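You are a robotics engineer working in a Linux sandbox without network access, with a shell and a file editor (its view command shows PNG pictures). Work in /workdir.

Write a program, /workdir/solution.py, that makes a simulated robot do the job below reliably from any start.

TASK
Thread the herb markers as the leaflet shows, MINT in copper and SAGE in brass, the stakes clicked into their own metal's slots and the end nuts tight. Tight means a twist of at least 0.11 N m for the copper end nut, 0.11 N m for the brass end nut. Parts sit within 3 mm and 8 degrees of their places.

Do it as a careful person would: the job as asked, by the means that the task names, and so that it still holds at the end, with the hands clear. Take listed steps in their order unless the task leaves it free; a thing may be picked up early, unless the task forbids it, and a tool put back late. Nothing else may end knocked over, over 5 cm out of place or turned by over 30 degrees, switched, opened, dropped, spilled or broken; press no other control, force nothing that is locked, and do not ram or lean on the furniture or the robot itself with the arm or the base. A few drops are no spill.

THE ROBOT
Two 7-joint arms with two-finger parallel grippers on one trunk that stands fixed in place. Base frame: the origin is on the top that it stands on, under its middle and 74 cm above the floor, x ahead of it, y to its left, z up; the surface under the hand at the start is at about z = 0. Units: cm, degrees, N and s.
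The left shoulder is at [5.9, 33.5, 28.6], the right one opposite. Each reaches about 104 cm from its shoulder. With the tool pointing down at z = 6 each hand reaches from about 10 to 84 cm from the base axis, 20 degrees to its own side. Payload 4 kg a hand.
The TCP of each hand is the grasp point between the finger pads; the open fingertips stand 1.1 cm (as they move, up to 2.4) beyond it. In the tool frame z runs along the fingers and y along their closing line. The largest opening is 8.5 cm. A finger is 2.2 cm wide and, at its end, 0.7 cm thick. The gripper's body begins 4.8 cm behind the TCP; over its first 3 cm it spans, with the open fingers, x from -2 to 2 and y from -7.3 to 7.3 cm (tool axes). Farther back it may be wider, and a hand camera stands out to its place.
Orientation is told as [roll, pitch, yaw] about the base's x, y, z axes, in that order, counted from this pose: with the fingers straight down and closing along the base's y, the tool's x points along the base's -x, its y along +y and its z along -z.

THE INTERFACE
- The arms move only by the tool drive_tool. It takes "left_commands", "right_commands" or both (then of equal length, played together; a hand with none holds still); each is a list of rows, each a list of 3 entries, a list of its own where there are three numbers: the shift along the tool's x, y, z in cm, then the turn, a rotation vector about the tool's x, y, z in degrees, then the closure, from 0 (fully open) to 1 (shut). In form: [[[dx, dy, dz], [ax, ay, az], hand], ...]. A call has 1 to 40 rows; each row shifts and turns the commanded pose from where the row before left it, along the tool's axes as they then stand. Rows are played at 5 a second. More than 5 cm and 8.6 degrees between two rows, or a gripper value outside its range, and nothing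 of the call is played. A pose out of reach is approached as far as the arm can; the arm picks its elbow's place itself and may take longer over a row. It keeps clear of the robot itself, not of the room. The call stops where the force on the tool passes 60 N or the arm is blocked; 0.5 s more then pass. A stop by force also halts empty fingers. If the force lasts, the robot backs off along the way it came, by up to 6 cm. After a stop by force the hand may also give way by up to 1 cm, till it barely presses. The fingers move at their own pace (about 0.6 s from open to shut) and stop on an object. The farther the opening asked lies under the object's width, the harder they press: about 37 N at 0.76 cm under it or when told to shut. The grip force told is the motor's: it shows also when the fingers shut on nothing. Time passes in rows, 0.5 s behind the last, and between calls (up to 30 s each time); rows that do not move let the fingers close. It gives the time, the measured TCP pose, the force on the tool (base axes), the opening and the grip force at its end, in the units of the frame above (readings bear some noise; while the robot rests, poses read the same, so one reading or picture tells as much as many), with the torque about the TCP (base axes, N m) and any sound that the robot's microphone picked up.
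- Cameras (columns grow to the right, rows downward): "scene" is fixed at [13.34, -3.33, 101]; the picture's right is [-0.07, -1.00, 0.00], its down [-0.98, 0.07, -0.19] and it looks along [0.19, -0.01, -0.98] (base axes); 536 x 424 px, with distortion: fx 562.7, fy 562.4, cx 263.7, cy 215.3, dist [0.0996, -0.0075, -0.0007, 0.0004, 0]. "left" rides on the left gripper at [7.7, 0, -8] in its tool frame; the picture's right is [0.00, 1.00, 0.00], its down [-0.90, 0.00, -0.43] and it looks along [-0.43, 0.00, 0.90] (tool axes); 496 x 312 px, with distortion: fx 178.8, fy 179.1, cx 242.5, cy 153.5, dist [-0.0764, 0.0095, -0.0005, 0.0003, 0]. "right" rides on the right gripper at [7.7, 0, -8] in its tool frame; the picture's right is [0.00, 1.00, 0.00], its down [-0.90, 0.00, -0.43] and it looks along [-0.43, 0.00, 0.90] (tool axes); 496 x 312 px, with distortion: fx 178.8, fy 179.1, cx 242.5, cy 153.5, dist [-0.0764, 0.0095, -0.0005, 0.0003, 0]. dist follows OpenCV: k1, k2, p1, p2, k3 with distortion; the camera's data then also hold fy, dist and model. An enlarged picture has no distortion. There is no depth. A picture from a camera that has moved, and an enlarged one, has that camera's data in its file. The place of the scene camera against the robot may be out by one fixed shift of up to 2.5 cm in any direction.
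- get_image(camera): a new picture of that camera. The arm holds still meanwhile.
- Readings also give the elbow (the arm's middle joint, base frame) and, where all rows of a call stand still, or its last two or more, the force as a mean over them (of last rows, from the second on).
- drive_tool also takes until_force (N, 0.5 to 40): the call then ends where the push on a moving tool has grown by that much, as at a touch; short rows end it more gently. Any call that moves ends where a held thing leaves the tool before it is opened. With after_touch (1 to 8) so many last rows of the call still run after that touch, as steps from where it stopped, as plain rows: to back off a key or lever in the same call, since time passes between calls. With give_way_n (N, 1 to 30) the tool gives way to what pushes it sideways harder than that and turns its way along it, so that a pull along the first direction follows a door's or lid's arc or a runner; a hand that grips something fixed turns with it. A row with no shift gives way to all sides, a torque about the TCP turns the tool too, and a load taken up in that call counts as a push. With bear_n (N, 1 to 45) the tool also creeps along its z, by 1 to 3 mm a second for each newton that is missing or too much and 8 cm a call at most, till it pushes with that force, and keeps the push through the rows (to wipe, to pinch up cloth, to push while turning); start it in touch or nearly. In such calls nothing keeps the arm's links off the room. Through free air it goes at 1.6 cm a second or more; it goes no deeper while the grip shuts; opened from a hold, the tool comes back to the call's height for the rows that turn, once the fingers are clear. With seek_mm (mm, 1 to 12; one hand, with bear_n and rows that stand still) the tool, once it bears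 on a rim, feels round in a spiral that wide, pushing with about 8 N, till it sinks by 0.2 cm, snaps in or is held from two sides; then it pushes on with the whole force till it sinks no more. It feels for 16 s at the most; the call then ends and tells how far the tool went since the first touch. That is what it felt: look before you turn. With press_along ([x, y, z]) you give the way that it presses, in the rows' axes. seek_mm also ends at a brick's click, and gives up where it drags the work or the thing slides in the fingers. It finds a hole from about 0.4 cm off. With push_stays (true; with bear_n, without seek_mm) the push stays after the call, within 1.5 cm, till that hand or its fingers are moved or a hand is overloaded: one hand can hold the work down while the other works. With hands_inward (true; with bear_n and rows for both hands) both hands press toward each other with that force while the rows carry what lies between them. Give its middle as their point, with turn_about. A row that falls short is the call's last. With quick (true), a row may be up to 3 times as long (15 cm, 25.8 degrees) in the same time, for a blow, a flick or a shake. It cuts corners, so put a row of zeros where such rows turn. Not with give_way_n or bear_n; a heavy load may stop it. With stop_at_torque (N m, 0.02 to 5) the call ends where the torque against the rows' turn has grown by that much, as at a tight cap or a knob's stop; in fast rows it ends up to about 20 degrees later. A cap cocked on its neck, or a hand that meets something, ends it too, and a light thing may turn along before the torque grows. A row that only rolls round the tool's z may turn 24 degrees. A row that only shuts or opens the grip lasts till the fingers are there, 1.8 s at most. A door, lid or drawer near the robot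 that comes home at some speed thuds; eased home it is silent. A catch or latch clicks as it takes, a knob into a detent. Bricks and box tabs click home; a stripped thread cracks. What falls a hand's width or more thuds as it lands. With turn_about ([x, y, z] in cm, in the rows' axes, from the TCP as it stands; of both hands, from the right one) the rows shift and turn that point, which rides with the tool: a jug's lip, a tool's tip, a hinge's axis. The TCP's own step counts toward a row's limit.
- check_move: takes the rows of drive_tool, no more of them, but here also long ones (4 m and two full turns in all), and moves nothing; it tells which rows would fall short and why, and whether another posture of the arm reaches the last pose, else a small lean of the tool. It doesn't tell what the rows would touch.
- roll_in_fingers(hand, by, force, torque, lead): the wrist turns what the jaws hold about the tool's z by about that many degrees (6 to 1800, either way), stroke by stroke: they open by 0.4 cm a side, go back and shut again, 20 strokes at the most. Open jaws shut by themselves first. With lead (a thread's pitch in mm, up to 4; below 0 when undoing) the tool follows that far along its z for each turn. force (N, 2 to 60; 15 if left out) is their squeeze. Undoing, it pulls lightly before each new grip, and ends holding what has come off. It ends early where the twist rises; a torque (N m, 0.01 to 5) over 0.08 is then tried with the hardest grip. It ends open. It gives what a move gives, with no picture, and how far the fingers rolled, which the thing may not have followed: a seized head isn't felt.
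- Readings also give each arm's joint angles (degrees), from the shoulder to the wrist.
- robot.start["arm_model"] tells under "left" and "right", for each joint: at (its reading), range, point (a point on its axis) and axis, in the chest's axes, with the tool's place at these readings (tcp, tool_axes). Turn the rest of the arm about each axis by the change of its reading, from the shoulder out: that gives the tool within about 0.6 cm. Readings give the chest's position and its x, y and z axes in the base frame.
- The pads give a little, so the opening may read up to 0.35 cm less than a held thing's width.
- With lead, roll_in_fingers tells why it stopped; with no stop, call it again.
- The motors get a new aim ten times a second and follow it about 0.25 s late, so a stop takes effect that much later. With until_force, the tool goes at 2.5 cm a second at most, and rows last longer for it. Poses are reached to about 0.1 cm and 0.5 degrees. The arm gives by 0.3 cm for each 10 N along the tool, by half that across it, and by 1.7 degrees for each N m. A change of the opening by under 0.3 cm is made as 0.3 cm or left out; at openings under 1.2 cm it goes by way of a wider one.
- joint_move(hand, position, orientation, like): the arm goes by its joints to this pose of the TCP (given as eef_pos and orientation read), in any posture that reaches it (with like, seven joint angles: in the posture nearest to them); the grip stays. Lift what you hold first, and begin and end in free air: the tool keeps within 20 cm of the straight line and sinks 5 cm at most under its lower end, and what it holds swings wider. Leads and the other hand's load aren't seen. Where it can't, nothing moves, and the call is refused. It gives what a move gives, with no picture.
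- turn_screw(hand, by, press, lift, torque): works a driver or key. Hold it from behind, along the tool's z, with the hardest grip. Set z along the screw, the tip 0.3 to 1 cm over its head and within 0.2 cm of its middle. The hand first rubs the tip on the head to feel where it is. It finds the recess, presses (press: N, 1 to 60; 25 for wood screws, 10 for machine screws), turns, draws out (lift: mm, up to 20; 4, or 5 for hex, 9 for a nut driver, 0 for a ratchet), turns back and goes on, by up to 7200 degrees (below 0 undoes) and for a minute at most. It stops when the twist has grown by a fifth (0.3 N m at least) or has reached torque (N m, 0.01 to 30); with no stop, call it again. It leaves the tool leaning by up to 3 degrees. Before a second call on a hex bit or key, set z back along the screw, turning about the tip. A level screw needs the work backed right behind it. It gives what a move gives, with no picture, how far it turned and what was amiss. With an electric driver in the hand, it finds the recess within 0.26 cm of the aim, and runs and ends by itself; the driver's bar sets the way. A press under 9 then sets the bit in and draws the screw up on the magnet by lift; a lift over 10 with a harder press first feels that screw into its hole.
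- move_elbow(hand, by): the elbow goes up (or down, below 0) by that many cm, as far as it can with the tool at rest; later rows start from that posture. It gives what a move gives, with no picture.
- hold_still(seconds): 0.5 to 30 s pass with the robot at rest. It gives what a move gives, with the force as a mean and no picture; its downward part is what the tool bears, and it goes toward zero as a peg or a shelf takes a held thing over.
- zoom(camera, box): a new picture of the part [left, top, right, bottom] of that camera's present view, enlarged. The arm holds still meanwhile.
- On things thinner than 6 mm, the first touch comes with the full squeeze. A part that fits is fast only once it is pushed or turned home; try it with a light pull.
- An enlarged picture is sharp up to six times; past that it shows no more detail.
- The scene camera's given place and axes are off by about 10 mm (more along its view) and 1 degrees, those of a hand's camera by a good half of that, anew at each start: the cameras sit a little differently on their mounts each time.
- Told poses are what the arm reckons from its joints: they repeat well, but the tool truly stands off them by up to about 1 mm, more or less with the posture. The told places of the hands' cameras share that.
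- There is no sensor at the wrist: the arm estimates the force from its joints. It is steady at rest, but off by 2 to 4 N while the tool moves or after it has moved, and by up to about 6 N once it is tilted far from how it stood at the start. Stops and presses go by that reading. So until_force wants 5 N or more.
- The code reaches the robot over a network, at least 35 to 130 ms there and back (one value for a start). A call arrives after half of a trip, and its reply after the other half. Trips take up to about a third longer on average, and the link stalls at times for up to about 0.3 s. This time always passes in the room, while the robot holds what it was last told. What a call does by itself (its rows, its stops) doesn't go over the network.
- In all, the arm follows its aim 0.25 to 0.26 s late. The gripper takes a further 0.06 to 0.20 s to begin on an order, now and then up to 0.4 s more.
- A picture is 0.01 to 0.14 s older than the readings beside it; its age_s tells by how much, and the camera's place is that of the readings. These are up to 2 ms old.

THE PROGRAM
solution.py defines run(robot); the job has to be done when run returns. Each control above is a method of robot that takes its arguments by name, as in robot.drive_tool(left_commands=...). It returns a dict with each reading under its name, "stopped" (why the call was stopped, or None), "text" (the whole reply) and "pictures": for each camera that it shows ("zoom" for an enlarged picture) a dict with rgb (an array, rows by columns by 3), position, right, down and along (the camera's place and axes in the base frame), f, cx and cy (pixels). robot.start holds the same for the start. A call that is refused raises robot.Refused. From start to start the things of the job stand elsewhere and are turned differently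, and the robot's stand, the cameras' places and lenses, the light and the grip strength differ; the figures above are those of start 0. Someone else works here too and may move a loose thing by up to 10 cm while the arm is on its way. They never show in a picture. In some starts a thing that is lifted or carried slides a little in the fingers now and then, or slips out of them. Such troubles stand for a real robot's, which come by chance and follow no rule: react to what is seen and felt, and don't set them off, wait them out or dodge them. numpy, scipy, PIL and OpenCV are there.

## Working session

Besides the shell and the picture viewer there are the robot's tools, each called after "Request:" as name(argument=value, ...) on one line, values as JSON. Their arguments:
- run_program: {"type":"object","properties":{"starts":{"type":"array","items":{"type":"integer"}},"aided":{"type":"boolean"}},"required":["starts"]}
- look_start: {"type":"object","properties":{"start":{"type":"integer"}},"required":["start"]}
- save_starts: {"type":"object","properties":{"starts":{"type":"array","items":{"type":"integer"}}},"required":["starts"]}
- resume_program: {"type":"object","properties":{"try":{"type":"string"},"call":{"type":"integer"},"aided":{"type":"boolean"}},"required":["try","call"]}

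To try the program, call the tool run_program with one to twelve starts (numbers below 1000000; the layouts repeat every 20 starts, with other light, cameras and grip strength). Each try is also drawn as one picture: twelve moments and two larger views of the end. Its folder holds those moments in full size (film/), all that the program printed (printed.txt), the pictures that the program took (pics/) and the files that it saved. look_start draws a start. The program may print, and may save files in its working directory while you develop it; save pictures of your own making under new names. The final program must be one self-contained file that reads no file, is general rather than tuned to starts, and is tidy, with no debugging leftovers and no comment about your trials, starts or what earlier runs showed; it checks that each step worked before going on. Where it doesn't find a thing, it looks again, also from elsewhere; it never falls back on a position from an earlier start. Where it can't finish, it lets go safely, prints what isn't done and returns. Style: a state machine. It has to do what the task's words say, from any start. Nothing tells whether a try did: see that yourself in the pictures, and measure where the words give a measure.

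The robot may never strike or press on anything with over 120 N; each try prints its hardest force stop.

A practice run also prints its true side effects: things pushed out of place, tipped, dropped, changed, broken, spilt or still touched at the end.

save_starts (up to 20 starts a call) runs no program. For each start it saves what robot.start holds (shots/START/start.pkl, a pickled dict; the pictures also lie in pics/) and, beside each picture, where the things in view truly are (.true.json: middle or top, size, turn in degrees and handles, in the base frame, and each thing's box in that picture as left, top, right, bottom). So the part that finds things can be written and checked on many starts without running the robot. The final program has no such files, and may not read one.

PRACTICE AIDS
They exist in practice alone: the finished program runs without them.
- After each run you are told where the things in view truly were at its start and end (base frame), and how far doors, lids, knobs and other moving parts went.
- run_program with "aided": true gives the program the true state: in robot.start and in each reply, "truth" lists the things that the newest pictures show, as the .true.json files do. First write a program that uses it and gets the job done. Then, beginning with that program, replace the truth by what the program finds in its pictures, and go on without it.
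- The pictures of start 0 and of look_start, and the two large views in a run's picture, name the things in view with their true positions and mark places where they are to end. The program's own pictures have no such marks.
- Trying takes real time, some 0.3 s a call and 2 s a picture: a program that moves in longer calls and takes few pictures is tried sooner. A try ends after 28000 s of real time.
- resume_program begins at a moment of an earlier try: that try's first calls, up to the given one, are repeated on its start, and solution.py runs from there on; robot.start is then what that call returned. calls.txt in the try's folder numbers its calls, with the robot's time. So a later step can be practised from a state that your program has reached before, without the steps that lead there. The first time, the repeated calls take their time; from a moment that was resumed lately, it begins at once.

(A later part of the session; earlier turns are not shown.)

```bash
        down = self.rig.tool(hand)[:3, :3].T @ -Z
        self.rig.drive(hand, self.rig.rest_rows(hand, 5), bear_n=8, seek_mm=4, press_along=down.tolist())
        self.rig.aims[hand] = self.rig.tool(hand)

    def check_jig(self, hand):
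        """Looks at the jig from above its slot, so that the next moves go by where it stands now."""
        moved = self.bench.track_jig(self.rig.look(hand, carry(self.bench.jig, JIG_CORNERS), 1.0))
        if moved is None:
            moved = self.bench.track_jig(self.rig.look_round(hand))
        if moved is None or moved > 1.5:
            raise Setback("the jig is not where it was")

    def overview(self, middle):
        hand = "left" if middle[1] >= 0 else "right"
        tool = self.rig.viewpoint(middle, 45, 0, 11)
        self.rig.park(OTHER[hand])
        if self.rig.posture(hand, [tool])[0] is None or self.rig.hand_room(hand, tool)[0] < 2:
            tool = self.rig.take_vantage(hand, middle, 40, 11)[0]
        else:
            self.rig.travel(hand, tool)
        corners = grid((-21, 21), (-30, 30), [0.0]) @ turn(Z, heading(tool[:3, 0])).T
        return hand, self.rig.look(hand, middle + corners)

    # --- getting to know the bench

    def survey(self):
        for middle in OVERVIEWS[len(self.overviews):max(len(self.overviews) + 1, 3)]:
            hand, view = self.overview(middle)
            self.overviews.append(view)
            self.wide_views.append(self.rig.look_round(hand))
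        self.bench.find_fixtures(self.overviews, self.wide_views)
        if self.uncalibrated:
            return State.CALIBRATE
        return State.NEXT_STEP

    def calibrate(self):
        rig, bench, hand, views = self.rig, self.bench, self.uncalibrated[0], []
        rig.park(OTHER[hand])
        for yaw, lean, aside in CALIBRATION_VIEWS:
            tool = rig.viewpoint(bench.jig[:3, 3], 20, yaw + 15 * rig.arms[hand].side, lean, aside)
            if len(views) < 6 and rig.hand_room(hand, tool)[0] > 2 and rig.posture(hand, [tool])[0] is not None:
                rig.travel(hand, tool)
                views.append(rig.look(hand, carry(bench.jig, JIG_CORNERS), 1.2))
        jig, share = settle_eye(views, bench.jig) if len(views) > 3 else (None, 0)
        if share < JIG_MATCH:
            rig.eyes[hand].error = np.eye(4)
            bench.track_jig(self.overview(bench.jig[:3, 3] * (1, 1, 0))[1])
            raise Setback("the views of the jig do not agree")
        self.uncalibrated.pop(0)
        if not self.uncalibrated:
            bench.find_fixtures(self.overviews, self.wide_views)
        bench.jig = copper_first(jig, views)
        bench.publish()
        if self.uncalibrated:
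            return State.CALIBRATE
        for view, middle in zip(self.overviews, OVERVIEWS):
            view.screens += rig.screens
            bench.take_in(view, middle)
        return State.NEXT_STEP

    def next_step(self):
        self.setbacks = self.searches = self.misses = self.checks = 0
        self.last_seen = None
        return self.finding if self.steps else State.WITHDRAW

    def search(self):
        """Takes another overview, beginning where the thing was last seen."""
        middles = list(OVERVIEWS)
        if self.last_seen is not None:
            last = np.clip(self.last_seen, (20, -36, 0), (44, 32, 0))
            middles = [last] + sorted(middles, key=lambda middle: np.linalg.norm(middle - last))
        if self.searches >= len(middles):
            print(f"Nothing is to be found for: {self.describe(self.step)}")
            return State.WITHDRAW
        middle, self.searches = middles[self.searches], self.searches + 1
        view = self.overview(middle)[1]
        if view.frames(carry(self.bench.jig, JIG_CORNERS)).all():
            self.bench.track_jig(view)
        self.bench.track_boards(view)
        self.bench.take_in(view, middle)
        return self.finding

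    def look_in_stereo(self, hand, points, spare, shunned=()):
        tools, views = self.rig.take_vantage(hand, np.mean(points, axis=0), 21, 0, (-7, 7), shunned), []
        for tool in tools:
            if views:
                self.rig.go(hand, tool)
            views.append(self.rig.look(hand, points, spare))
        return views

    # --- the stakes

    def find_stake(self):
        metal, bench = self.step.metal, self.bench
        if metal not in bench.stakes:
            return State.SEARCH
        guess = bench.stakes[metal]
        self.hand, self.last_seen = self.hand_for(guess[:3, 3]), guess[:3, 3]
        found = locate_stake(metal, guess, self.look_in_stereo(self.hand, carry(guess, STAKE_ENDS), 1.5))
        del bench.stakes[metal]
        if found is not None:
            bench.stakes[metal] = found
        bench.publish()
        return State.SEARCH if found is None else State.PICK_STAKE

    def pick_stake(self):
        rig, bench, hand, metal = self.rig, self.bench, self.hand, self.step.metal
        stake = bench.stakes[metal]
        (hover, tool, _), posture = plan_stake_grasp(rig, hand, metal, stake)
        rig.grip(hand, 3.2)
        rig.travel(hand, hover, posture)
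        view = rig.look(hand, carry(stake, np.outer((-BLADE, 4), Z)), 1.0)
        seen, share = fit(STAKE, stake, [view], (0.3, 0.3, 0.02, 0.01, 0.01, 1), (0.3, 0.2, 0.1, 0.05), np.eye(3))
        if share < 0.45:
            raise Setback("the stake is not where it was")
        tool = seen @ inverse(stake) @ tool
        self.mark_way_out(hand, Z, shifted(tool, LIFT * Z))
        rig.go(hand, tool @ pose(place=-2.5 * Z))
        if not self.feel_to(hand, tool, 0.5, 0.3):
            raise Setback("the fingers met something on their way to the stake")
        if abs(rig.grip(hand, 0) - 1.8) > 0.3:
            raise Setback("the fingers did not close on the collar")
        self.take_hold(hand, inverse(tool) @ seen, 1.8)
        del bench.stakes[metal]
        bench.publish()
        self.come_out(hand)
        self.searches = 0
        return State.HAND_OVER

    def hand_over(self):
        rig, giver = self.rig, self.hold.hand
        taker = OTHER[giver]
        rig.park(taker)
        self.measure_hold()
        giving, posture, grasp = plan_hand_over(rig, giver, self.hold.frame)
        self.carry_to(giving, posture)
        rig.grip(taker, 2.5)
        tool = self.held_pose() @ grasp
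        rig.things["offered"] = [Block.capsule(*carry(self.held_pose(), STAKE_ENDS), 0.5)]
        try:
            (before, _), posture = rig.choose(taker, [(0, [tool @ pose(place=-8 * Z), tool])])
            rig.travel(taker, before, posture)
        finally:
            del rig.things["offered"]
        self.last_seen = self.held_pose()[:3, 3]
        self.measure_hold()
        tool = self.held_pose() @ grasp
        rig.go(taker, tool @ pose(place=-7.5 * Z))
        self.mark_way_out(taker, -tool[:3, 2], tool @ pose(place=-8 * Z))
        if not self.feel_to(taker, tool, 0.5, 0.7):
            raise Setback("the fingers met something on their way to the rod")
        if not 0.3 < rig.grip(taker, 0) < 0.7:
            raise Setback("the fingers did not close on the rod")
        frame = inverse(rig.tool(taker)) @ self.held_pose()
        self.end_hold()
        self.take_hold(taker, shifted(frame, -frame[1, 3] * Y), 0.48)
        del self.ways_out[taker]
        rig.grip(giver, 3.5)
        self.mark_way_out(giver, -giving[:3, 2], giving @ pose(place=-APPROACH * Z))
        self.come_out(giver)
        return State.INSERT

    def insert(self):
        rig, bench, hand, metal = self.rig, self.bench, self.hold.hand, self.step.metal
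        rig.park(OTHER[hand])
        self.measure_hold()

        def tool_for(yaw, height):
            return bench.seat(metal) @ pose(turn(Z, yaw), Z * height) @ inverse(self.hold.frame)

        options = [(0, [tool_for(yaw, height) for height in (BLADE + 3.5, -0.6)]) for yaw in (0, 180)]
        tools, posture = rig.choose(hand, [option for option in options
                                           if rig.hand_room(hand, option[1], load=NO_LOAD).min() > 0.5])
        yaw = 0 if tools is options[0][1] else 180
        self.carry_to(tools[0], posture)
        self.last_seen = bench.seat(metal)[:3, 3]
        self.check_jig(hand)
        self.measure_hold()
        self.mark_way_out(hand, Z, tools[0])
        rig.go(hand, tool_for(yaw, BLADE + 1.0))
        self.measure_hold()
        rig.go(hand, tool_for(yaw, BLADE + 0.5))
        if not self.feel_to(hand, tool_for(yaw, BLADE - 1.2), 0.2):
            self.seek(hand)
        self.still_held()
        height = self.held_pose()[2, 3] - JIG_TOP
        if height > BLADE - 0.9:
            raise Setback("the blade did not find the slot")
        if not self.feel_to(hand, shifted(rig.aims[hand], Z * min(0.7 - height, 0)), 0.5):
            self.seek(hand)
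            if self.held_pose()[2, 3] - JIG_TOP > 1.0:
                raise Setback("the blade sticks in the slot")
        aim, clicked = rig.aims[hand], False
        for _ in range(14):
            aim = shifted(aim, -0.3 * Z)
            rig.glide(hand, aim, 0.15)
            clicked |= any(sound in rig.state["text"] for sound in ("snap", "click"))
            if rig.state["stopped"] or rig.force(hand)[2] > (22 if clicked else 48):
                break
            rig.aims[hand] = aim
        if not clicked:
            raise Setback("the stake did not click into its slot")
        rig.go(hand, shifted(rig.tool(hand), 0.02 * Z))
        return self.leave_on_rod(2.5)

    # --- the small parts

    def find_part(self):
        spot = self.bench.likeliest(self.step.kind, 1 + self.searches // 3)
        if spot is None:
            return State.SEARCH
        self.spot, self.hand = spot, self.hand_for(spot.place)
        if spot.kind is None:
            spot.looks.append(self.rig.tool(self.hand))
            views = self.look_in_stereo(self.hand, [spot.place], 2.0, spot.looks[:-1])
            spot.looks[-1] = views[0].tool
            self.bench.identify(spot, views)
            return State.FIND_PART
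        return State.PICK_PART

    def pick_part(self):
        rig, spot, kind = self.rig, self.spot, self.step.kind
        self.last_seen, plans = spot.place, []
        for hand in (self.hand, OTHER[self.hand]):
            if not plans or plans[0][0].cost > 11:
                rig.park(OTHER[hand])
                plans += [(plan, hand) for plan in [plan_grasp(rig, hand, spot)] if plan]
        if not plans:
            spot.kind = None
            raise Setback(f"there is no way to grasp the {kind.name}")
        plan, hand = min(plans, key=lambda pair: pair[0].cost)
        spot.grasps.append(plan.tool)
        rig.park(OTHER[hand])
        rig.grip(hand, plan.opening)
        rig.travel(hand, plan.hover, plan.posture)
        seen = follow(kind, spot.frame, rig.look(hand, spot.place, 2.2), 0.5, 6 if kind.letter else 0)
        spot.kind, spot.looks = None, []
        if seen is None:
            raise Setback(f"the {kind.name} is not where it was")
        tool = (seen @ inverse(spot.frame) if kind.letter else pose(place=seen[:3, 3] - spot.place)) @ plan.tool
        self.mark_way_out(hand, Z, shifted(tool, LIFT * Z))
        rig.go(hand, tool @ pose(place=-2.4 * Z))
        if not self.feel_to(hand, tool, 0.5, 0.2):
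            raise Setback(f"the fingers met something on their way to the {kind.name}")
        if abs(rig.grip(hand, 0) - plan.width) > 0.3:
            raise Setback(f"the fingers did not close on the {kind.name}")
        self.take_hold(hand, plan.held, plan.width)
        self.bench.remove(spot)
        self.searches = 0
        self.measure_hold(0.4)
        self.come_out(hand)
        return self.routing()

    def routing(self):
        """The state that deals with what is held."""
        if not self.step.kind:
            return State.INSERT if self.hold.width < 1 else State.HAND_OVER
        ready = readiness(self.step.kind, self.hold.frame, self.hold.width) <= 1
        return State.THREAD if ready and self.misses < 2 else State.SET_DOWN

    def set_down(self):
        rig, hand, kind = self.rig, self.hold.hand, self.step.kind
        for _ in range(3):
            held = self.hold.frame
            (above, tool), posture = plan_set_down(rig, self.bench, hand, kind, held, self.hold.width)
            self.carry_to(above, posture)
            self.last_seen = carry(tool, held[:3, 3])
            self.measure_hold()
            if np.linalg.norm((held - self.hold.frame)[:3, 3]) < 0.15 and turn_between(held, self.hold.frame) < 6:
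                break
        self.mark_way_out(hand, Z, above)
        rig.go(hand, shifted(tool, 2 * Z))
        self.feel_to(hand, tool, 0.4)
        self.bench.add(Spot(self.held_pose()[:3, 3], turn(Z, kind.hue)[:2, 0] * kind.strength))
        rig.grip(hand, self.hold.width + 1.4)
        self.end_hold()
        self.come_out(hand)
        self.misses = 0
        self.setbacks += 0.5
        return State.FIND_PART if self.setbacks < MOST_SETBACKS else State.WITHDRAW

    def thread(self):
        rig, bench, hand, (metal, kind) = self.rig, self.bench, self.hold.hand, self.step
        rig.park(OTHER[hand])

        def tool_for(yaw, bottom):
            part = bench.seat(metal) @ pose(turn(Z, yaw + TWIST_ALLOWANCE), Z * (bottom + kind.half))
            return part @ inverse(kind.righted(self.hold.frame, -Z))

        def lowest():
            return max(bench.stack_height(metal) + 0.1, ROD_TIP + PALM + 0.35 - self.hold.frame[2, 3] - kind.half)

        options, yaws = [], range(0, 360, 90 if kind.letter else 30)
        for yaw in yaws:
            tools = [tool_for(yaw, bottom) for bottom in (ROD_TIP + 3, lowest())]
            room = rig.hand_room(hand, tools, 3.0, but=(metal,), load=NO_LOAD).min()
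            cost = max(2 - room, 0) if room > 0.3 else np.inf
            if kind.shape is NUT:
                posture = rig.posture(hand, tools)[0]
                cost += np.inf if posture is None else 4 - rig.arms[hand].wrist_room(posture) / 90
            options.append((cost, tools))
        tools, posture = rig.choose(hand, options)
        yaw = next(yaw for yaw, option in zip(yaws, options) if option[1] is tools)
        self.carry_to(tools[0], posture)
        self.last_seen = bench.seat(metal)[:3, 3]
        self.check_jig(hand)
        self.measure_hold()
        if self.routing() is not State.THREAD:
            return self.routing()
        self.mark_way_out(hand, Z, tools[0])
        rig.go(hand, tool_for(yaw, ROD_TIP + 0.5))
        self.misses += 1
        if not self.feel_to(hand, tool_for(yaw, ROD_TIP - 1.2), 0.2):
            self.seek(hand)
        self.still_held()
        bottom = self.held_pose()[2, 3] - kind.half - JIG_TOP
        if kind.shape is NUT:
            if abs(bottom - ROD_TIP + 0.35) > 0.45:
                raise Setback("the nut did not find the rod")
            return State.TIGHTEN
        if bottom > ROD_TIP - 0.9:
            raise Setback(f"the {kind.name} did not find the rod")
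        self.feel_to(hand, shifted(rig.aims[hand], Z * (lowest() - bottom)), 0.5)
        return self.leave_on_rod(3.0)

    def tighten(self):
        rig, bench, hand, metal = self.rig, self.bench, self.hold.hand, self.step.metal
        tool = rig.tool(hand)
        down, count = tool[:3, :3].T @ -Z, int(np.clip((rig.arms[hand].wrist_room(rig.joints(hand)) - 15) // 8, 1, 40))
        rig.drive(hand, [[[0.0] * 3, (8 * down).tolist(), 1.0]] * count, turn_about=self.hold.frame[:3, 3].tolist(),
                  bear_n=5, press_along=down.tolist())
        rig.aims[hand] = rig.tool(hand)
        axis = self.held_pose()[:3, 3]
        rig.grip(hand, 2.8)
        self.end_hold()
        floor = JIG_TOP + bench.stack_height(metal) + 0.3 + fingertip(1.7)
        yaw = heading(-rig.tool(hand)[:3, 0]) + min(8 * count, 170)
        rig.go(hand, pose(downward(yaw), (*axis[:2], floor + 0.45)))
        for _ in range(MOST_TURNS // 2):
            lead = NUT_PITCH if rig.tool(hand)[2, 3] > floor else NUT_PITCH / 8
            reply = rig.call("roll_in_fingers", hand=hand, by=720, force=15, torque=NUT_TORQUE, lead=lead)
            rig.aims[hand] = rig.tool(hand)
            if "torque asked" in str(reply["stopped"]):
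                return self.leave_on_rod(3.0)
        raise Setback("the nut does not come tight")

    # --- checking

    def leave_on_rod(self, opening):
        self.hand = self.hold.hand if self.hold else self.hand
        self.rig.grip(self.hand, opening)
        if self.hold:
            self.end_hold()
        self.bench.stacks.setdefault(self.step.metal, [])
        self.bench.publish()
        self.mark_way_out(self.hand, Z, pose(place=Z * (JIG_TOP + ROD_TIP + 6.5)))
        self.come_out(self.hand)
        self.checks = 0
        return State.CHECK

    def check(self):
        """Looks, from another side each time, whether the thing sits in its place."""
        rig, bench, hand, (metal, kind) = self.rig, self.bench, self.hand, self.step
        self.checks += 1
        frame = bench.seat(metal) @ pose(place=Z * (bench.stack_height(metal) + kind.half if kind else 0))
        aside = rig.aims[hand] @ pose(place=6 * X)
        if self.checks == 1 and rig.hand_room(hand, aside)[0] > 1.5 and rig.posture(hand, [rig.aims[hand], aside])[0] is not None:
            rig.go(hand, aside)
        else:
            rig.take_vantage(hand, frame[:3, 3] + Z, 24, -25, shunned=[rig.tool(hand)])
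        bench.track_jig(rig.look(hand, carry(bench.jig, JIG_CORNERS), 1.0))
        frame = bench.seat(metal) @ pose(place=Z * (bench.stack_height(metal) + kind.half if kind else 0))
        view = rig.look(hand, frame[:3, 3], 2.5)
        view.screens = [screen for screen in view.screens if screen not in rig.things[metal][kind is not None:]]
        seen = seated(kind, frame, view)
        if seen is None:
            if self.checks < 3:
                return State.CHECK
            if not kind:
                del bench.stacks[metal]
                bench.publish()
            raise Setback(f"not to be seen: {self.describe(self.step)}")
        if kind and kind.letter and abs(wrap(heading(seen[:3, 0]) - heading(frame[:3, 0]) - 1, 90)) > 3.5 and self.misses < 4:
            self.spot.frame = seen
            return State.SQUARE
        if kind:
            bench.stacks[metal].append(kind)
            bench.publish()
        self.steps.pop(0)
        return State.NEXT_STEP

    def square(self):
        """Turns the top cube square to the jig."""
        rig, bench, hand, metal = self.rig, self.bench, self.hand, self.step.metal
        self.misses += 1
        seat, cube = bench.seat(metal), self.spot.frame
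        twist = wrap(heading(cube[:3, 0]) - heading(seat[:3, 0]) - TWIST_ALLOWANCE, 90)
        height = max(cube[2, 3] + fingertip(1.8) - 0.5, JIG_TOP + ROD_TIP + PALM + 0.35)
        options = []
        for yaw in heading(cube[:3, 0]) + np.arange(0, 360, 90):
            tools = [pose(downward(yaw - back), (*seat[:2, 3], z))
                     for back, z in ((0, JIG_TOP + ROD_TIP + 6), (0, height), (twist, height))]
            if rig.hand_room(hand, tools, 3.4, but=(metal,)).min() > 0.3:
                options.append((0, tools))
        (above, around, squared), posture = rig.choose(hand, options)
        rig.grip(hand, 3.4)
        rig.travel(hand, above, posture)
        self.mark_way_out(hand, Z, above)
        if self.feel_to(hand, around, 0.5, 0.3):
            rig.grip(hand, 1.6)
            rig.go(hand, squared)
        return self.leave_on_rod(3.0)

    # --- when something has gone wrong, and the end

    def recover(self):
        rig = self.rig
        if self.setbacks >= MOST_SETBACKS:
            return State.WITHDRAW
        if self.hold and rig.gap(self.hold.hand) < 0.55 * self.hold.width:
            self.end_hold()
        for hand in list(self.ways_out):
            rig.aims[hand] = rig.tool(hand)
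            if rig.gap(hand) < 2.6 and not (self.hold and self.hold.hand == hand):
                rig.grip(hand, 2.8)
            self.come_out(hand)
        if self.resume in (State.SURVEY, State.CALIBRATE):
            return self.resume
        if self.hold:
            return self.routing()
        return State.CHECK if self.resume is State.SQUARE else State.SEARCH

    def withdraw(self):
        """Puts down what is still held and takes both hands clear."""
        for hand in list(self.ways_out):
            self.come_out(hand)
        for hand in HANDS:
            self.rig.park(hand)
        return State.END


def run(robot):
    Job(robot).run()
E
cat >> dev/j_parts.py <<'E'


def seated(kind, frame, view):
    """The pose of a part on its rod, or of a stake (no kind) in its slot, if the view shows it there."""
    shape, turns = (kind.shape, np.arange(-45, 45, 3) if kind.letter else [0]) if kind else (STAKE, [0])
    shifts = np.arange(-0.1, 0.11, 0.05)
    found = search_steps(shape, [frame], view, grid(shifts, shifts, [0], [0], [0], turns), frame)
    found, share = fit(shape, found, [view], (0.05, 0.05, 0.1, 0.5, 0.5, 3), (0.08, 0.05, 0.04))
    return found if share > 0.35 and abs(found[2, 3] - frame[2, 3]) < 0.25 else None
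E
python3 - <<'E'
s=open('/workdir/dev/b_arm.py').read()
s+='''
    def wrist_room(self, joints):
        """How many degrees the wrist can still roll about the tool's z."""
        return self.limits[6, 1] - joints[6] * self.signs[6]
'''
open('/workdir/dev/b_arm.py','w').write(s)
E
./build.sh; python3 -m pyflakes solution.py 2>&1 | head
```

```text
  2145  12974 107293 solution.py
python3.13: No module named pyflakes
```

```bash
cd /workdir && cat build.sh && wc -l dev/*.py solution.py && ls
```

```text
#!/bin/bash
cd /workdir; cat dev/[a-w]_*.py $(for x in "$@"; do echo dev/$x.py; done) > solution.py; python3 -m py_compile solution.py && wc solution.py
    87 dev/a_geom.py
    63 dev/b_arm.py
   104 dev/c_room.py
   101 dev/d_view.py
   189 dev/e_fit.py
   242 dev/f_rig.py
    59 dev/g_shapes.py
    41 dev/h_calib.py
    90 dev/i_survey.py
   260 dev/j_parts.py
   182 dev/k_bench.py
   157 dev/l_plan.py
   570 dev/m_job.py
    34 dev/x0.py
    41 dev/x1.py
    48 dev/x2.py
    52 dev/x3.py
    40 dev/x4.py
     6 dev/x5.py
    40 dev/x_dev.py
     2 dev/x_resume.py
  2145 solution.py
  4553 total
__pycache__
build.sh
data
dev
lib.py
mock.py
montage.py
pics
runs
shots
solution.py
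start0
t1.py
t10.py
t11.py
t12.py
t13.py
t14.py
t15.py
t16.py
t17.py
t18.py
t19.py
t2.py
t20.py
t21.py
t22.py
t23.py
t24.py
t25.py
t26.py
t27.py
t28.py
t3.py
t4.py
t5.py
t6.py
t7.py
t8.py
t9.py
v
```

```bash
cd /workdir && cat dev/a_geom.py dev/b_arm.py dev/c_room.py
```

```text
"""Threads the herb markers: MINT on the copper stake, SAGE on the brass one.

Lengths are in cm, angles in degrees and forces in N. Poses are 4 x 4 matrices.
"""
import collections
import enum
import itertools

import cv2
import numpy as np
from scipy import ndimage, optimize
from scipy.spatial.transform import Rotation

X, Y, Z = np.eye(3)
HANDS = ("left", "right")
OTHER = {"left": "right", "right": "left"}


# ---------------------------------------------------------------- geometry

def unit(v):
    v = np.asarray(v, float)
    return v / np.maximum(np.linalg.norm(v, axis=-1, keepdims=True), 1e-12)


def turn(axis, degrees):
    """The rotation matrix (or matrices) for a turn about an axis."""
    return Rotation.from_rotvec(np.multiply.outer(np.radians(degrees), unit(axis))).as_matrix()


def pose(rotation=np.eye(3), place=(0.0, 0.0, 0.0)):
    out = np.eye(4)
    out[:3, :3], out[:3, 3] = rotation, place
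    return out


def inverse(frame):
    return pose(frame[:3, :3].T, -frame[:3, :3].T @ frame[:3, 3])


def carry(frame, points):
    return np.asarray(points, float) @ frame[:3, :3].T + frame[:3, 3]


def shifted(frame, by):
    return pose(frame[:3, :3], frame[:3, 3] + by)


def nudge(step):
    """The pose for a small step: a shift, then a rotation vector in radians."""
    return pose(Rotation.from_rotvec(step[3:]).as_matrix(), step[:3])


def angle_between(a, b):
    return float(np.degrees(np.arccos(np.clip(unit(a) @ unit(b), -1, 1))))


def turn_between(a, b):
    return float(np.degrees(Rotation.from_matrix(a[:3, :3].T @ b[:3, :3]).magnitude()))


def heading(v):
    return float(np.degrees(np.arctan2(v[1], v[0])))


def wrap(degrees, period=360.0):
    return (degrees + period / 2) % period - period / 2


def swing(a, b):
    """The shortest rotation that takes direction a to direction b."""
    axis = np.cross(a, b)
    if np.linalg.norm(axis) < 1e-9:
        axis = np.cross(a, X if abs(unit(a)[0]) < 0.9 else Y)
    return turn(axis, angle_between(a, b))


def grid(*axes):
    return np.stack(np.meshgrid(*axes, indexing="ij"), -1).reshape(-1, len(axes))


DOWN = np.diag([-1.0, 1.0, -1.0])


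def downward(yaw, lean=0.0):
    """A tool orientation with the fingers down; a lean above 0 raises the camera's side."""
    return turn(Z, yaw) @ DOWN @ turn(Y, lean)


# ---------------------------------------------------------------- the arms' kinematics

class Arm:
    """An arm as a chain of turns about z, y, z, y, z, y, z from its stretched-up posture."""

    def __init__(self, model, chest):
        points, axes = carry(chest, model["point"]), unit(model["axis"]) @ chest[:3, :3].T
        points = np.vstack([points, carry(chest, model["tcp"])])
        for i, reading in enumerate(model["at"]):
            undo = turn(axes[i], -reading)
            points[i + 1:] = (points[i + 1:] - points[i]) @ undo.T + points[i]
            axes[i + 1:] = axes[i + 1:] @ undo.T
        self.signs = np.sign(axes.sum(axis=1))
        self.limits = np.array(model["range"], float)
        self.shoulder = np.array([points[0, 0], points[0, 1], points[1, 2]])
        self.links = np.diff(points[[1, 3, 5, 7], 2])
        self.offsets = np.diff(points[[0, 2, 4], 1])
        self.side = np.sign(self.shoulder[1])

    def forward(self, joints):
        """Elbows, wrists and tool poses for rows of joint angles."""
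        a = np.atleast_2d(joints) * self.signs
        base = turn(Z, a[:, 0])
        upper = base @ turn(Y, a[:, 1]) @ turn(Z, a[:, 2])
        lower = upper @ turn(Y, a[:, 3])
        hand = lower @ turn(Z, a[:, 4]) @ turn(Y, a[:, 5]) @ turn(Z, a[:, 6] + 180)
        elbows = self.shoulder + self.offsets[0] * base[:, :, 1] + self.links[0] * upper[:, :, 2]
        wrists = elbows + self.offsets[1] * upper[:, :, 1] + self.links[1] * lower[:, :, 2]
        tools = np.tile(np.eye(4), (len(a), 1, 1))
        tools[:, :3, :3], tools[:, :3, 3] = hand, wrists + self.links[2] * hand[:, :, 2]
        return elbows, wrists, tools

    def postures(self, tool, swivels):
        """Joint angles for a tool pose, one row for each outward swivel of the elbow."""
        first, second, last = self.links
        swivels = -self.side * np.radians(swivels)[:, None]
        wrist = reach = np.tile(tool[:3, 3] - last * tool[:3, 2] - self.shoulder, (len(swivels), 1))
        for _ in range(2):
            far, line = np.linalg.norm(reach, axis=1, keepdims=True), unit(reach)
            along = np.clip((far ** 2 + first ** 2 - second ** 2) / (2 * far * first), -1, 1)
            up = unit(Z - line * line[:, 2:])
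            out = np.cos(swivels) * up + np.sin(swivels) * np.cross(line, up)
            upper_z, hinge = along * line + np.sqrt(1 - along ** 2) * out, np.cross(out, line)
            reach = wrist - self.offsets[0] * unit(np.cross(Z, upper_z)) - self.offsets[1] * hinge
        bend = np.degrees(np.arccos(np.clip((far ** 2 - first ** 2 - second ** 2) / (2 * first * second), -1, 1)))
        upper = np.stack([np.cross(hinge, upper_z), hinge, upper_z], axis=-1)
        hand = (upper @ turn(Y, bend[:, 0])).transpose(0, 2, 1) @ tool[:3, :3] @ turn(Z, 180)
        return np.hstack([self.zyz(upper), bend, self.zyz(hand)]) * self.signs

    @staticmethod
    def zyz(m):
        return np.degrees(np.stack([np.arctan2(m[:, 1, 2], m[:, 0, 2]), np.arccos(np.clip(m[:, 2, 2], -1, 1)),
                                    np.arctan2(m[:, 2, 1], -m[:, 2, 0])], axis=-1))

    def slack(self, joints):
        """How many degrees each joint has to spare."""
        return np.minimum(joints - self.limits[:, 0], self.limits[:, 1] - joints)

    def wrist_room(self, joints):
        """How many degrees the wrist can still roll about the tool's z."""
        return self.limits[6, 1] - joints[6] * self.signs[6]


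# ---------------------------------------------------------------- room to move in

class Block:
    """A box with rounded edges; with zero sides it is a capsule or a ball."""

    def __init__(self, frame, half, radius=0.0):
        self.frame, self.half, self.radius = frame, np.array(half, float), radius

    @classmethod
    def between(cls, low, high, frame=np.eye(4), radius=0.0):
        low, high = np.array(low, float), np.array(high, float)
        return cls(frame @ pose(place=(low + high) / 2), np.abs(high - low) / 2, radius)

    @classmethod
    def capsule(cls, a, b, radius):
        a, b = np.array(a, float), np.array(b, float)
        return cls(pose(swing(Z, b - a), (a + b) / 2), (0, 0, np.linalg.norm(b - a) / 2), radius)

    def moved(self, frame):
        return Block(frame @ self.frame, self.half, self.radius)

    def distance(self, points):
        over = np.abs((points - self.frame[:3, 3]) @ self.frame[:3, :3]) - self.half
        return np.linalg.norm(np.maximum(over, 0), axis=-1) + np.minimum(over.max(axis=-1), 0) - self.radius

    def hides(self, eye, points):
        """Which of the points lie behind or in this block as seen from the eye."""
        back, half = inverse(self.frame), self.half + self.radius
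        start = carry(back, eye)
        rays = carry(back, points) - start
        rays[np.abs(rays) < 1e-9] = 1e-9
        a, b = (-half - start) / rays, (half - start) / rays
        enters, leaves = np.minimum(a, b).max(axis=-1), np.maximum(a, b).min(axis=-1)
        return (enters < leaves) & (enters < 1) & (leaves > 0)


OPEN = 8.5
PAD_HALF, PAD_THICK, PAD_LONG = 1.1, 0.75, 3.75
PALM = -4.8
CAMERA = np.array([7.7, 0.0, -8.0])


def fingertip(gap):
    """How far the fingertips stand beyond the TCP at an opening."""
    return 5.7 * np.sqrt(1 - (gap / 11.4 - 0.105) ** 2) - 3.28


def hand_balls(gap):
    """The hand as rows of x, y, z and radius in the tool frame."""
    tip, inner = fingertip(gap), gap / 2
    pad = grid(np.linspace(-PAD_HALF, PAD_HALF, 5), (inner, inner + PAD_THICK),
               tip - np.array([0, 0.4, 0.9, 1.5, 2.2, 3.0]), [0.0])
    knuckle, elbow = np.array([0, inner + 1.1, tip - 4.3, 1.1]), np.array([0, 4.6 + 0.15 * gap, -6.5, 1.5])
    link = np.linspace(knuckle, elbow, 4)
    half = np.vstack([pad, link + (0.7, 0, 0, 0), link - (0.7, 0, 0, 0),
                      [(0, 1.2, -6.9, 2.1), (0, 3.4, -7.5, 2.1), (6.0, 2.4, -15.7, 2.8)]])
    body = [(8.4, 0, -9.9, 2.4), (5.5, 0, -11, 2.0), (-3.6, 0, -10.5, 2.2), (0, 0, -11.5, 4.1)]
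    wrist = [(0, 0, z, 4.6) for z in (-16, -21, -26)]
    return np.vstack([half, half * (1, -1, 1, 1), body, wrist])


def hand_blocks(gap):
    """The hand and wrist as an obstacle for the other arm."""
    tip, outer = fingertip(gap), gap / 2 + PAD_THICK
    return [Block.between((-PAD_HALF, -outer, tip), (PAD_HALF, outer, tip - 3.5)),
            Block.between((-1, -outer - 1.5, tip - 4.2), (1, outer + 1.5, -5), radius=1.0),
            Block.between((-1, -6.3, -5.5), (1, 6.3, -9), radius=1.0),
            Block.between((0, -2.5, -10), (8.4, 2.5, -16), radius=2.5), Block.capsule((0, 0, -11), (0, 0, -31), 5)]


def hand_screens(gap):
    """Blocks that cover what the hand hides from its own camera."""
    tip, inner = fingertip(gap), gap / 2
    blocks = [Block.between((-2.1, -7.5, -10), (2.1, 7.5, PALM + 0.1))]
    for side in (1, -1):
        blocks += [Block.between((-1.17, side * (inner + 0.04), tip + 0.07), (1.17, side * (inner + 0.9), tip - 3.8)),
                   Block.between((-2.0, side * (inner - 0.1), tip - 3.7), (2.0, side * (inner + 4.5), PALM))]
    return blocks


def clearance(balls, blocks):
    """The least distance from rows of balls (the last two axes) to any of the blocks."""
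    gaps = [(block.distance(balls[..., :3]) - balls[..., 3]).min(axis=-1) for block in blocks]
    return np.min(gaps, axis=0) if gaps else np.full(balls.shape[:-2], 99.0)


def place_balls(frames, balls):
    frames = np.asarray(frames).reshape(-1, 4, 4)
    centres = balls[:, :3] @ frames[:, :3, :3].transpose(0, 2, 1) + frames[:, None, :3, 3]
    return np.concatenate([centres, np.broadcast_to(balls[:, 3:], centres.shape[:2] + (1,))], axis=-1)


def arm_balls(arm, joints):
    """The outer half of the upper arm, the forearm and the wrist, for rows of joint angles."""
    elbows, wrists, _ = arm.forward(joints)
    upper = np.linspace((arm.shoulder + elbows) / 2, elbows, 4, axis=1)
    centres = np.concatenate([upper, np.linspace(elbows, wrists, 7, axis=1)[:, 1:]], axis=1)
    return np.concatenate([centres, np.full(centres.shape[:2] + (1,), 5.5)], axis=-1)


TABLE = Block.between((-60, -150, -20), (150, 150, 0))
TRUNK = [Block.capsule((-2, 0, 0), (-2, 0, 110), 4.0), Block.between((-10, -4.5, 0), (7, 4.5, 13))]
```

```bash
cd /workdir && cat dev/d_view.py dev/e_fit.py
```

```text
# ---------------------------------------------------------------- pictures

def camera_pose(picture):
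    return pose(np.column_stack([picture[k] for k in ("right", "down", "along")]), picture["position"])


class Eye:
    """A camera's mount: the place in the tool frame that the robot tells, and how far it truly sits off that."""

    def __init__(self, mount=np.eye(4)):
        self.mount, self.error = mount, np.eye(4)


class View:
    """A picture with its camera, the pose of the tool that bears it, and the blocks that hide things in it."""

    def __init__(self, picture, eye, tool, screens=()):
        self.rgb = np.asarray(picture["rgb"], np.float32)
        self.smooth = cv2.GaussianBlur(self.rgb, (0, 0), 0.8)
        self.size = np.array(self.rgb.shape[1::-1])
        self.focal = np.array([picture["f"], picture.get("fy", picture["f"])], float)
        self.centre = np.array([picture["cx"], picture["cy"]], float)
        self.lens = np.array(picture.get("dist", np.zeros(5)), float)
        self.eye, self.tool, self.told, self.screens = eye, tool, tool @ eye.mount, list(screens)

    @property
    def frame(self):
        return self.told @ self.eye.error

    @property
    def place(self):
        return self.frame[:3, 3]

    def pixels(self, local):
        """Where points given in the camera's own axes fall in the picture."""
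        flat = local[..., :2] / np.maximum(local[..., 2:], 1e-3)
        if self.lens.any():
            k1, k2, p1, p2, k3 = self.lens
            x, y = flat[..., 0], flat[..., 1]
            r2 = x * x + y * y
            flat = flat * (1 + r2 * (k1 + r2 * (k2 + r2 * k3)))[..., None] + np.stack(
                [2 * p1 * x * y + p2 * (r2 + 2 * x * x), p1 * (r2 + 2 * y * y) + 2 * p2 * x * y], axis=-1)
        return flat * self.focal + self.centre

    def project(self, points):
        return self.pixels(carry(inverse(self.frame), points))

    def scale(self, point):
        """Pixels to a cm at a point."""
        return self.focal[0] / max(carry(inverse(self.frame), point)[2], 1.0)

    def frames(self, points):
        at = self.project(points)
        return ((at >= 1) & (at <= self.size - 2)).all(axis=-1)

    def shows(self, points):
        shown = self.frames(points)
        for screen in self.screens:
            shown &= ~screen.hides(self.place, points)
        return shown

    def colours(self, points, image=None):
        return sample(self.smooth if image is None else image, self.project(points))


def sample(image, at):
    """The image's values at an array of pixel places."""
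    rows = np.clip(at, -1e4, 1e4).astype(np.float32).reshape(-1, at.shape[-2], 2)
    values = cv2.remap(image, rows, None, cv2.INTER_LINEAR, borderMode=cv2.BORDER_REPLICATE)
    return values.reshape(at.shape[:-1] + image.shape[2:])


def from_above(view, low, high, height, cm_per_pixel):
    """The same picture as the camera would have taken it looking straight down on a patch of a level plane."""
    xs, ys = np.arange(high[0], low[0], -cm_per_pixel), np.arange(high[1], low[1], -cm_per_pixel)
    plane = grid(xs, ys, [height]).reshape(len(xs), len(ys), 3)
    blur = 0.45 * cm_per_pixel * view.scale(plane.mean(axis=(0, 1)))
    source = cv2.GaussianBlur(view.rgb, (0, 0), blur) if blur > 0.5 else view.rgb
    x, y, z = view.place
    picture = {"rgb": view.colours(plane, source), "f": (z - height) / cm_per_pixel,
               "cx": (high[1] - y) / cm_per_pixel, "cy": (high[0] - x) / cm_per_pixel}
    out = View(picture, Eye(), pose(np.column_stack([-Y, -X, -Z]), view.place))
    out.plane, out.seen = plane, view.shows(plane)
    return out


def shrunk(view, point, half, cm_per_pixel):
    """A small square picture round a point, taken as if the camera faced it."""
    count = int(half / cm_per_pixel)
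    far = np.linalg.norm(point - view.place)
    axes = swing(view.frame[:3, 2], point - view.place) @ view.frame[:3, :3]
    steps = np.arange(-count, count + 1) * cm_per_pixel
    plane = (point + grid(steps, steps) @ axes[:, 1::-1].T).reshape(len(steps), len(steps), 3)
    blur = 0.45 * cm_per_pixel * view.scale(point)
    source = cv2.GaussianBlur(view.rgb, (0, 0), blur) if blur > 0.5 else view.rgb
    picture = {"rgb": view.colours(plane, source), "f": far / cm_per_pixel, "cx": count, "cy": count}
    out = View(picture, Eye(), pose(axes, view.place), view.screens)
    out.seen = view.frames(plane)
    return out


# ---------------------------------------------------------------- fitting outlines to pictures

def crease(a, b, face, other=None, step=0.2):
    """Rows of point, direction and the two faces' normals along a straight edge."""
    a, b = np.array(a, float), np.array(b, float)
    count = max(int(np.linalg.norm(b - a) / step), 1)
    points = a + np.outer((np.arange(count) + 0.7) / (count + 0.4), b - a)
    return np.hstack([points, np.tile([*unit(b - a), *face, *(face if other is None else other)], (count, 1))])


def rectangle(half_x, half_y, z=0.0, middle=(0, 0), step=0.2):
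    corners = np.array([(1, 1, 0), (-1, 1, 0), (-1, -1, 0), (1, -1, 0)]) * (half_x, half_y, 0) + (*middle, z)
    return np.vstack([crease(corners[i - 1], corners[i], Z, step=step) for i in range(4)])


def ring(radius, z, face, other=None, count=20):
    """A round edge about the z axis; the faces' normals are given as outward and upward parts."""
    out = turn(Z, (np.arange(count) + 0.5) * 360 / count) @ X
    normals = [out * n[0] + Z * n[1] for n in (face, face if other is None else other)]
    return np.hstack([out * radius + Z * z, np.cross(Z, out), *normals])


def lathe(profile, count=28):
    """Points and normals of the smooth skin that a profile of radius and height sweeps about z, foot first."""
    profile = np.array(profile, float)
    slope = unit(np.gradient(profile, axis=0))
    out = (turn(Z, np.linspace(0, 360, count + 1)) @ X)[None]
    points = out * profile[:, None, :1] + Z * profile[:, None, 1:]
    return np.concatenate([points, out * slope[:, None, 1:] - Z * slope[:, None, :1]], axis=-1)


class Shape:
    """The edges and smooth skins of a thing, and the blocks of it that may hide them."""

    def __init__(self, edges, skins=(), screens=()):
        self.edges, self.skins, self.screens = np.vstack(edges), skins, screens

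    def outline(self, eye):
        """The points and directions of the lines that show from a place in the thing's own axes."""
        e = self.edges
        rays = unit(eye - e[:, :3])
        rows = [e[np.maximum((rays * e[:, 6:9]).sum(axis=1), (rays * e[:, 9:]).sum(axis=1)) > 0.12, :6]]
        for skin in self.skins:
            facing = ((eye - skin[..., :3]) * skin[..., 3:]).sum(axis=-1)
            for a, b in ((np.s_[:-1], np.s_[1:]), (np.s_[:, :-1], np.s_[:, 1:])):
                cross = facing[a] * facing[b] < 0
                share = (facing[a][cross] / (facing[a][cross] - facing[b][cross]))[:, None]
                limb = skin[a][cross] * (1 - share) + skin[b][cross] * share
                rows.append(np.hstack([limb[:, :3], unit(np.cross(limb[:, 3:], eye - limb[:, :3]))]))
        rows = np.vstack(rows)
        for screen in self.screens:
            rows = rows[~screen.hides(eye, rows[:, :3])]
        return rows[:, :3], rows[:, 3:]

    def drawn(self, frame, view):
        """The outline's points that the view shows, with their pixels and their normals in the picture."""
        points, along = self.outline(carry(inverse(frame), view.place))
        shown = view.shows(carry(frame, points))
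        points, along = points[shown], along[shown]
        at = view.project(carry(frame, points))
        tangents = unit(view.project(carry(frame, points + 0.01 * along)) - at)
        return points, at, tangents[:, ::-1] * (1, -1)


BINS = 12


def edge_maps(view):
    """For each direction, how clearly an edge crosses it at each pixel, from 0 to 1."""
    image = cv2.GaussianBlur(view.rgb, (0, 0), 0.7)
    dx, dy = (cv2.Sobel(image, cv2.CV_32F, *order) / 8 for order in ((1, 0), (0, 1)))
    xx, yy, xy = (dx * dx).sum(axis=2), (dy * dy).sum(axis=2), (dx * dy).sum(axis=2)
    total = xx + yy + 1e-6
    faint = 2.5 * np.sqrt(np.median(total)) + 0.04 * cv2.GaussianBlur(image.max(axis=2), (0, 0), 3) + 0.5
    seen = ndimage.binary_erosion(view.seen, iterations=2)
    clear = total / (total + faint ** 2) * seen
    angles = np.arange(BINS) * np.pi / BINS
    return np.stack([clear * (((c * c * xx + 2 * c * s * xy + s * s * yy) / total) ** 3 - 0.25)
                     for c, s in zip(np.cos(angles), np.sin(angles))]).astype(np.float32) / 0.75


def bins_of(normals):
    return np.round(np.arctan2(normals[:, 1], normals[:, 0]) * BINS / np.pi).astype(int) % BINS


def search_plane(shape, views, low, high, height, rotations, cm_per_pixel, most=1, apart=3.0):
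    """The likeliest poses of a thing whose origin lies in a patch of a level plane, best first."""
    scores = 0
    for view in views:
        above = from_above(view, low, high, height, cm_per_pixel)
        (columns, rows), (u0, v0) = above.size, above.size // 2
        maps = np.pad(edge_maps(above), ((0, 0), (v0, v0), (u0, u0)))
        layers = np.zeros((len(rotations), rows, columns), np.float32)
        for rotation, layer in zip(rotations, layers):
            _, at, normals = shape.drawn(pose(rotation, above.plane[v0, u0]), above)
            for (u, v), k in zip(np.round(at).astype(int), bins_of(normals)):
                layer += maps[k, v:v + rows, u:u + columns] / len(at)
        scores = scores + layers
    found = []
    for _ in range(most):
        k, v, u = np.unravel_index(scores.argmax(), scores.shape)
        found.append(pose(rotations[k], above.plane[v, u]))
        near = np.linalg.norm(above.plane - above.plane[v, u], axis=-1) < apart
        for rotation, layer in zip(rotations, scores):
            if np.trace(rotation.T @ rotations[k]) > 2.96:
                layer[near] = -1
    return found


def search_steps(shape, frames, view, steps, pivot, size=2.4, cm_per_pixel=0.04):
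    """The best pose that one of the steps along a pivot's axes (a shift, then a turn) makes of one of the frames."""
    turns = pivot[:3, :3] @ Rotation.from_rotvec(steps[:, 3:], degrees=True).as_matrix()
    places, shown = carry(pivot, steps[:, :3]), shape.drawn(frames[0], view)[0]
    small = shrunk(view, carry(frames[0], shown.mean(axis=0) if len(shown) else np.zeros(3)), size, cm_per_pixel)
    maps = edge_maps(small)
    scores = np.tile(-0.02 * (steps ** 2 / np.maximum(steps ** 2, 1e-9).max(axis=0)).sum(axis=1), (len(frames), 1))
    for frame, row in zip(frames, scores):
        points, _, normals = shape.drawn(frame, small)
        for point, k in zip(carry(inverse(pivot) @ frame, points), bins_of(normals)):
            u, v = np.clip(np.round(small.project(places + turns @ point)), 0, small.size - 1).astype(int).T
            row += maps[k, v, u] / len(points)
    k, best = np.unravel_index(scores.argmax(), scores.shape)
    return pose(turns[best], places[best]) @ inverse(pivot) @ frames[k]


def edges_near(shape, frame, view, reach):
    """For each outline point, the edge in the picture within so many pixels across it."""
    points, at, normals = shape.drawn(frame, view)
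    if not len(points):
        return points, normals, np.zeros(0), np.zeros(0), np.zeros(0)
    steps = np.arange(-np.ceil(reach) - 2, np.ceil(reach) + 2.1, 0.5)
    lines = at[:, None] + steps[:, None] * normals[:, None]
    beside = (normals[:, ::-1] * (1, -1))[:, None] * np.clip(0.035 * view.scale(frame[:3, 3]), 1, 3)
    profile = sum(sample(view.smooth, lines + k * beside) for k in (-1, -0.5, 0, 0.5, 1)) / 5
    slope, steps = np.linalg.norm(profile[:, 4:] - profile[:, :-4], axis=-1) / 2, steps[2:-2]
    peaks = (slope[:, 1:-1] >= slope[:, :-2]) & (slope[:, 1:-1] > slope[:, 2:])
    faint = 1.5 + 0.02 * profile.max(axis=-1).mean(axis=1)
    merit = peaks * np.sqrt(slope[:, 1:-1]) * np.exp(-(steps[1:-1] / reach) ** 2)
    rows, k = np.arange(len(points)), merit.argmax(axis=1) + 1
    before, top, after = slope[rows, k - 1], slope[rows, k], slope[rows, k + 1]
    offsets = steps[k] + 0.25 * (before - after) / np.minimum(before - 2 * top + after, -1e-6)
    clear = top ** 2 / (top ** 2 + faint ** 2) * peaks.any(axis=1)
    return points, normals, (at * normals).sum(axis=1) + offsets, clear, offsets


def fit(shape, frame, views, freedom, reaches=(0.15, 0.1, 0.06, 0.04), axes=None, eye=None):
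    """Moves a pose till the outline lies on the edges in all views, looking ever less far (in cm) for them.

    Freedom is how far it may be off along and about the axes (its own if none are given).
    With an eye, that camera's error is found as well. Gives the pose and the share of the outline that fits.
    """
    pivot = pose(frame[:3, :3] if axes is None else axes, frame[:3, 3])
    own, first_error = inverse(pivot) @ frame, np.eye(4) if eye is None else eye.error
    spread = np.concatenate([freedom, [0.8, 0.8, 0.8, 1, 1, 1] if eye else []])
    spread = spread * np.resize([1, 1, 1] + [np.pi / 180] * 3, len(spread))
    state = np.zeros(len(spread))

    def placed(values):
        if eye:
            eye.error = first_error @ nudge(values[6:])
        return pivot @ nudge(values[:6]) @ own

    for reach in reaches:
        pixels = [max(reach * view.scale(frame[:3, 3]), 2.0) for view in views]
        found = [edges_near(shape, placed(state), view, px) for view, px in zip(views, pixels)]
        trust = np.concatenate([f[3] * min(1.0, 40 / max(len(f[3]), 1)) for f in found])
        widths = np.concatenate([np.full(len(f[3]), px / 3) for f, px in zip(found, pixels)])

        def misses(values):
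            at = placed(values)
            return np.concatenate([(v.project(carry(at, f[0])) * f[1]).sum(axis=1) - f[2] for v, f in zip(views, found)])

        slopes = np.column_stack([(misses(state + 1e-4 * e) - misses(state)) / 1e-4 for e in np.eye(len(state))])
        for _ in range(4):
            miss = misses(state)
            weighted = slopes.T * trust / (1 + (miss / widths) ** 2) ** 2 / widths ** 2
            state = state - np.linalg.solve(weighted @ slopes + np.diag(spread ** -2.0),
                                            weighted @ miss + state / spread ** 2)
    frame = placed(state)
    return frame, float(np.mean([agreement(shape, frame, view) for view in views]))


def agreement(shape, frame, view, within=0.025):
    """The share of the outline that has an edge on it."""
    pixels = max(within * view.scale(frame[:3, 3]), 1.0)
    clear, offsets = edges_near(shape, frame, view, 2.5 * pixels)[3:]
    return float((clear * np.exp(-(offsets / pixels) ** 2 / 2)).sum() / max(len(clear), 8))
```

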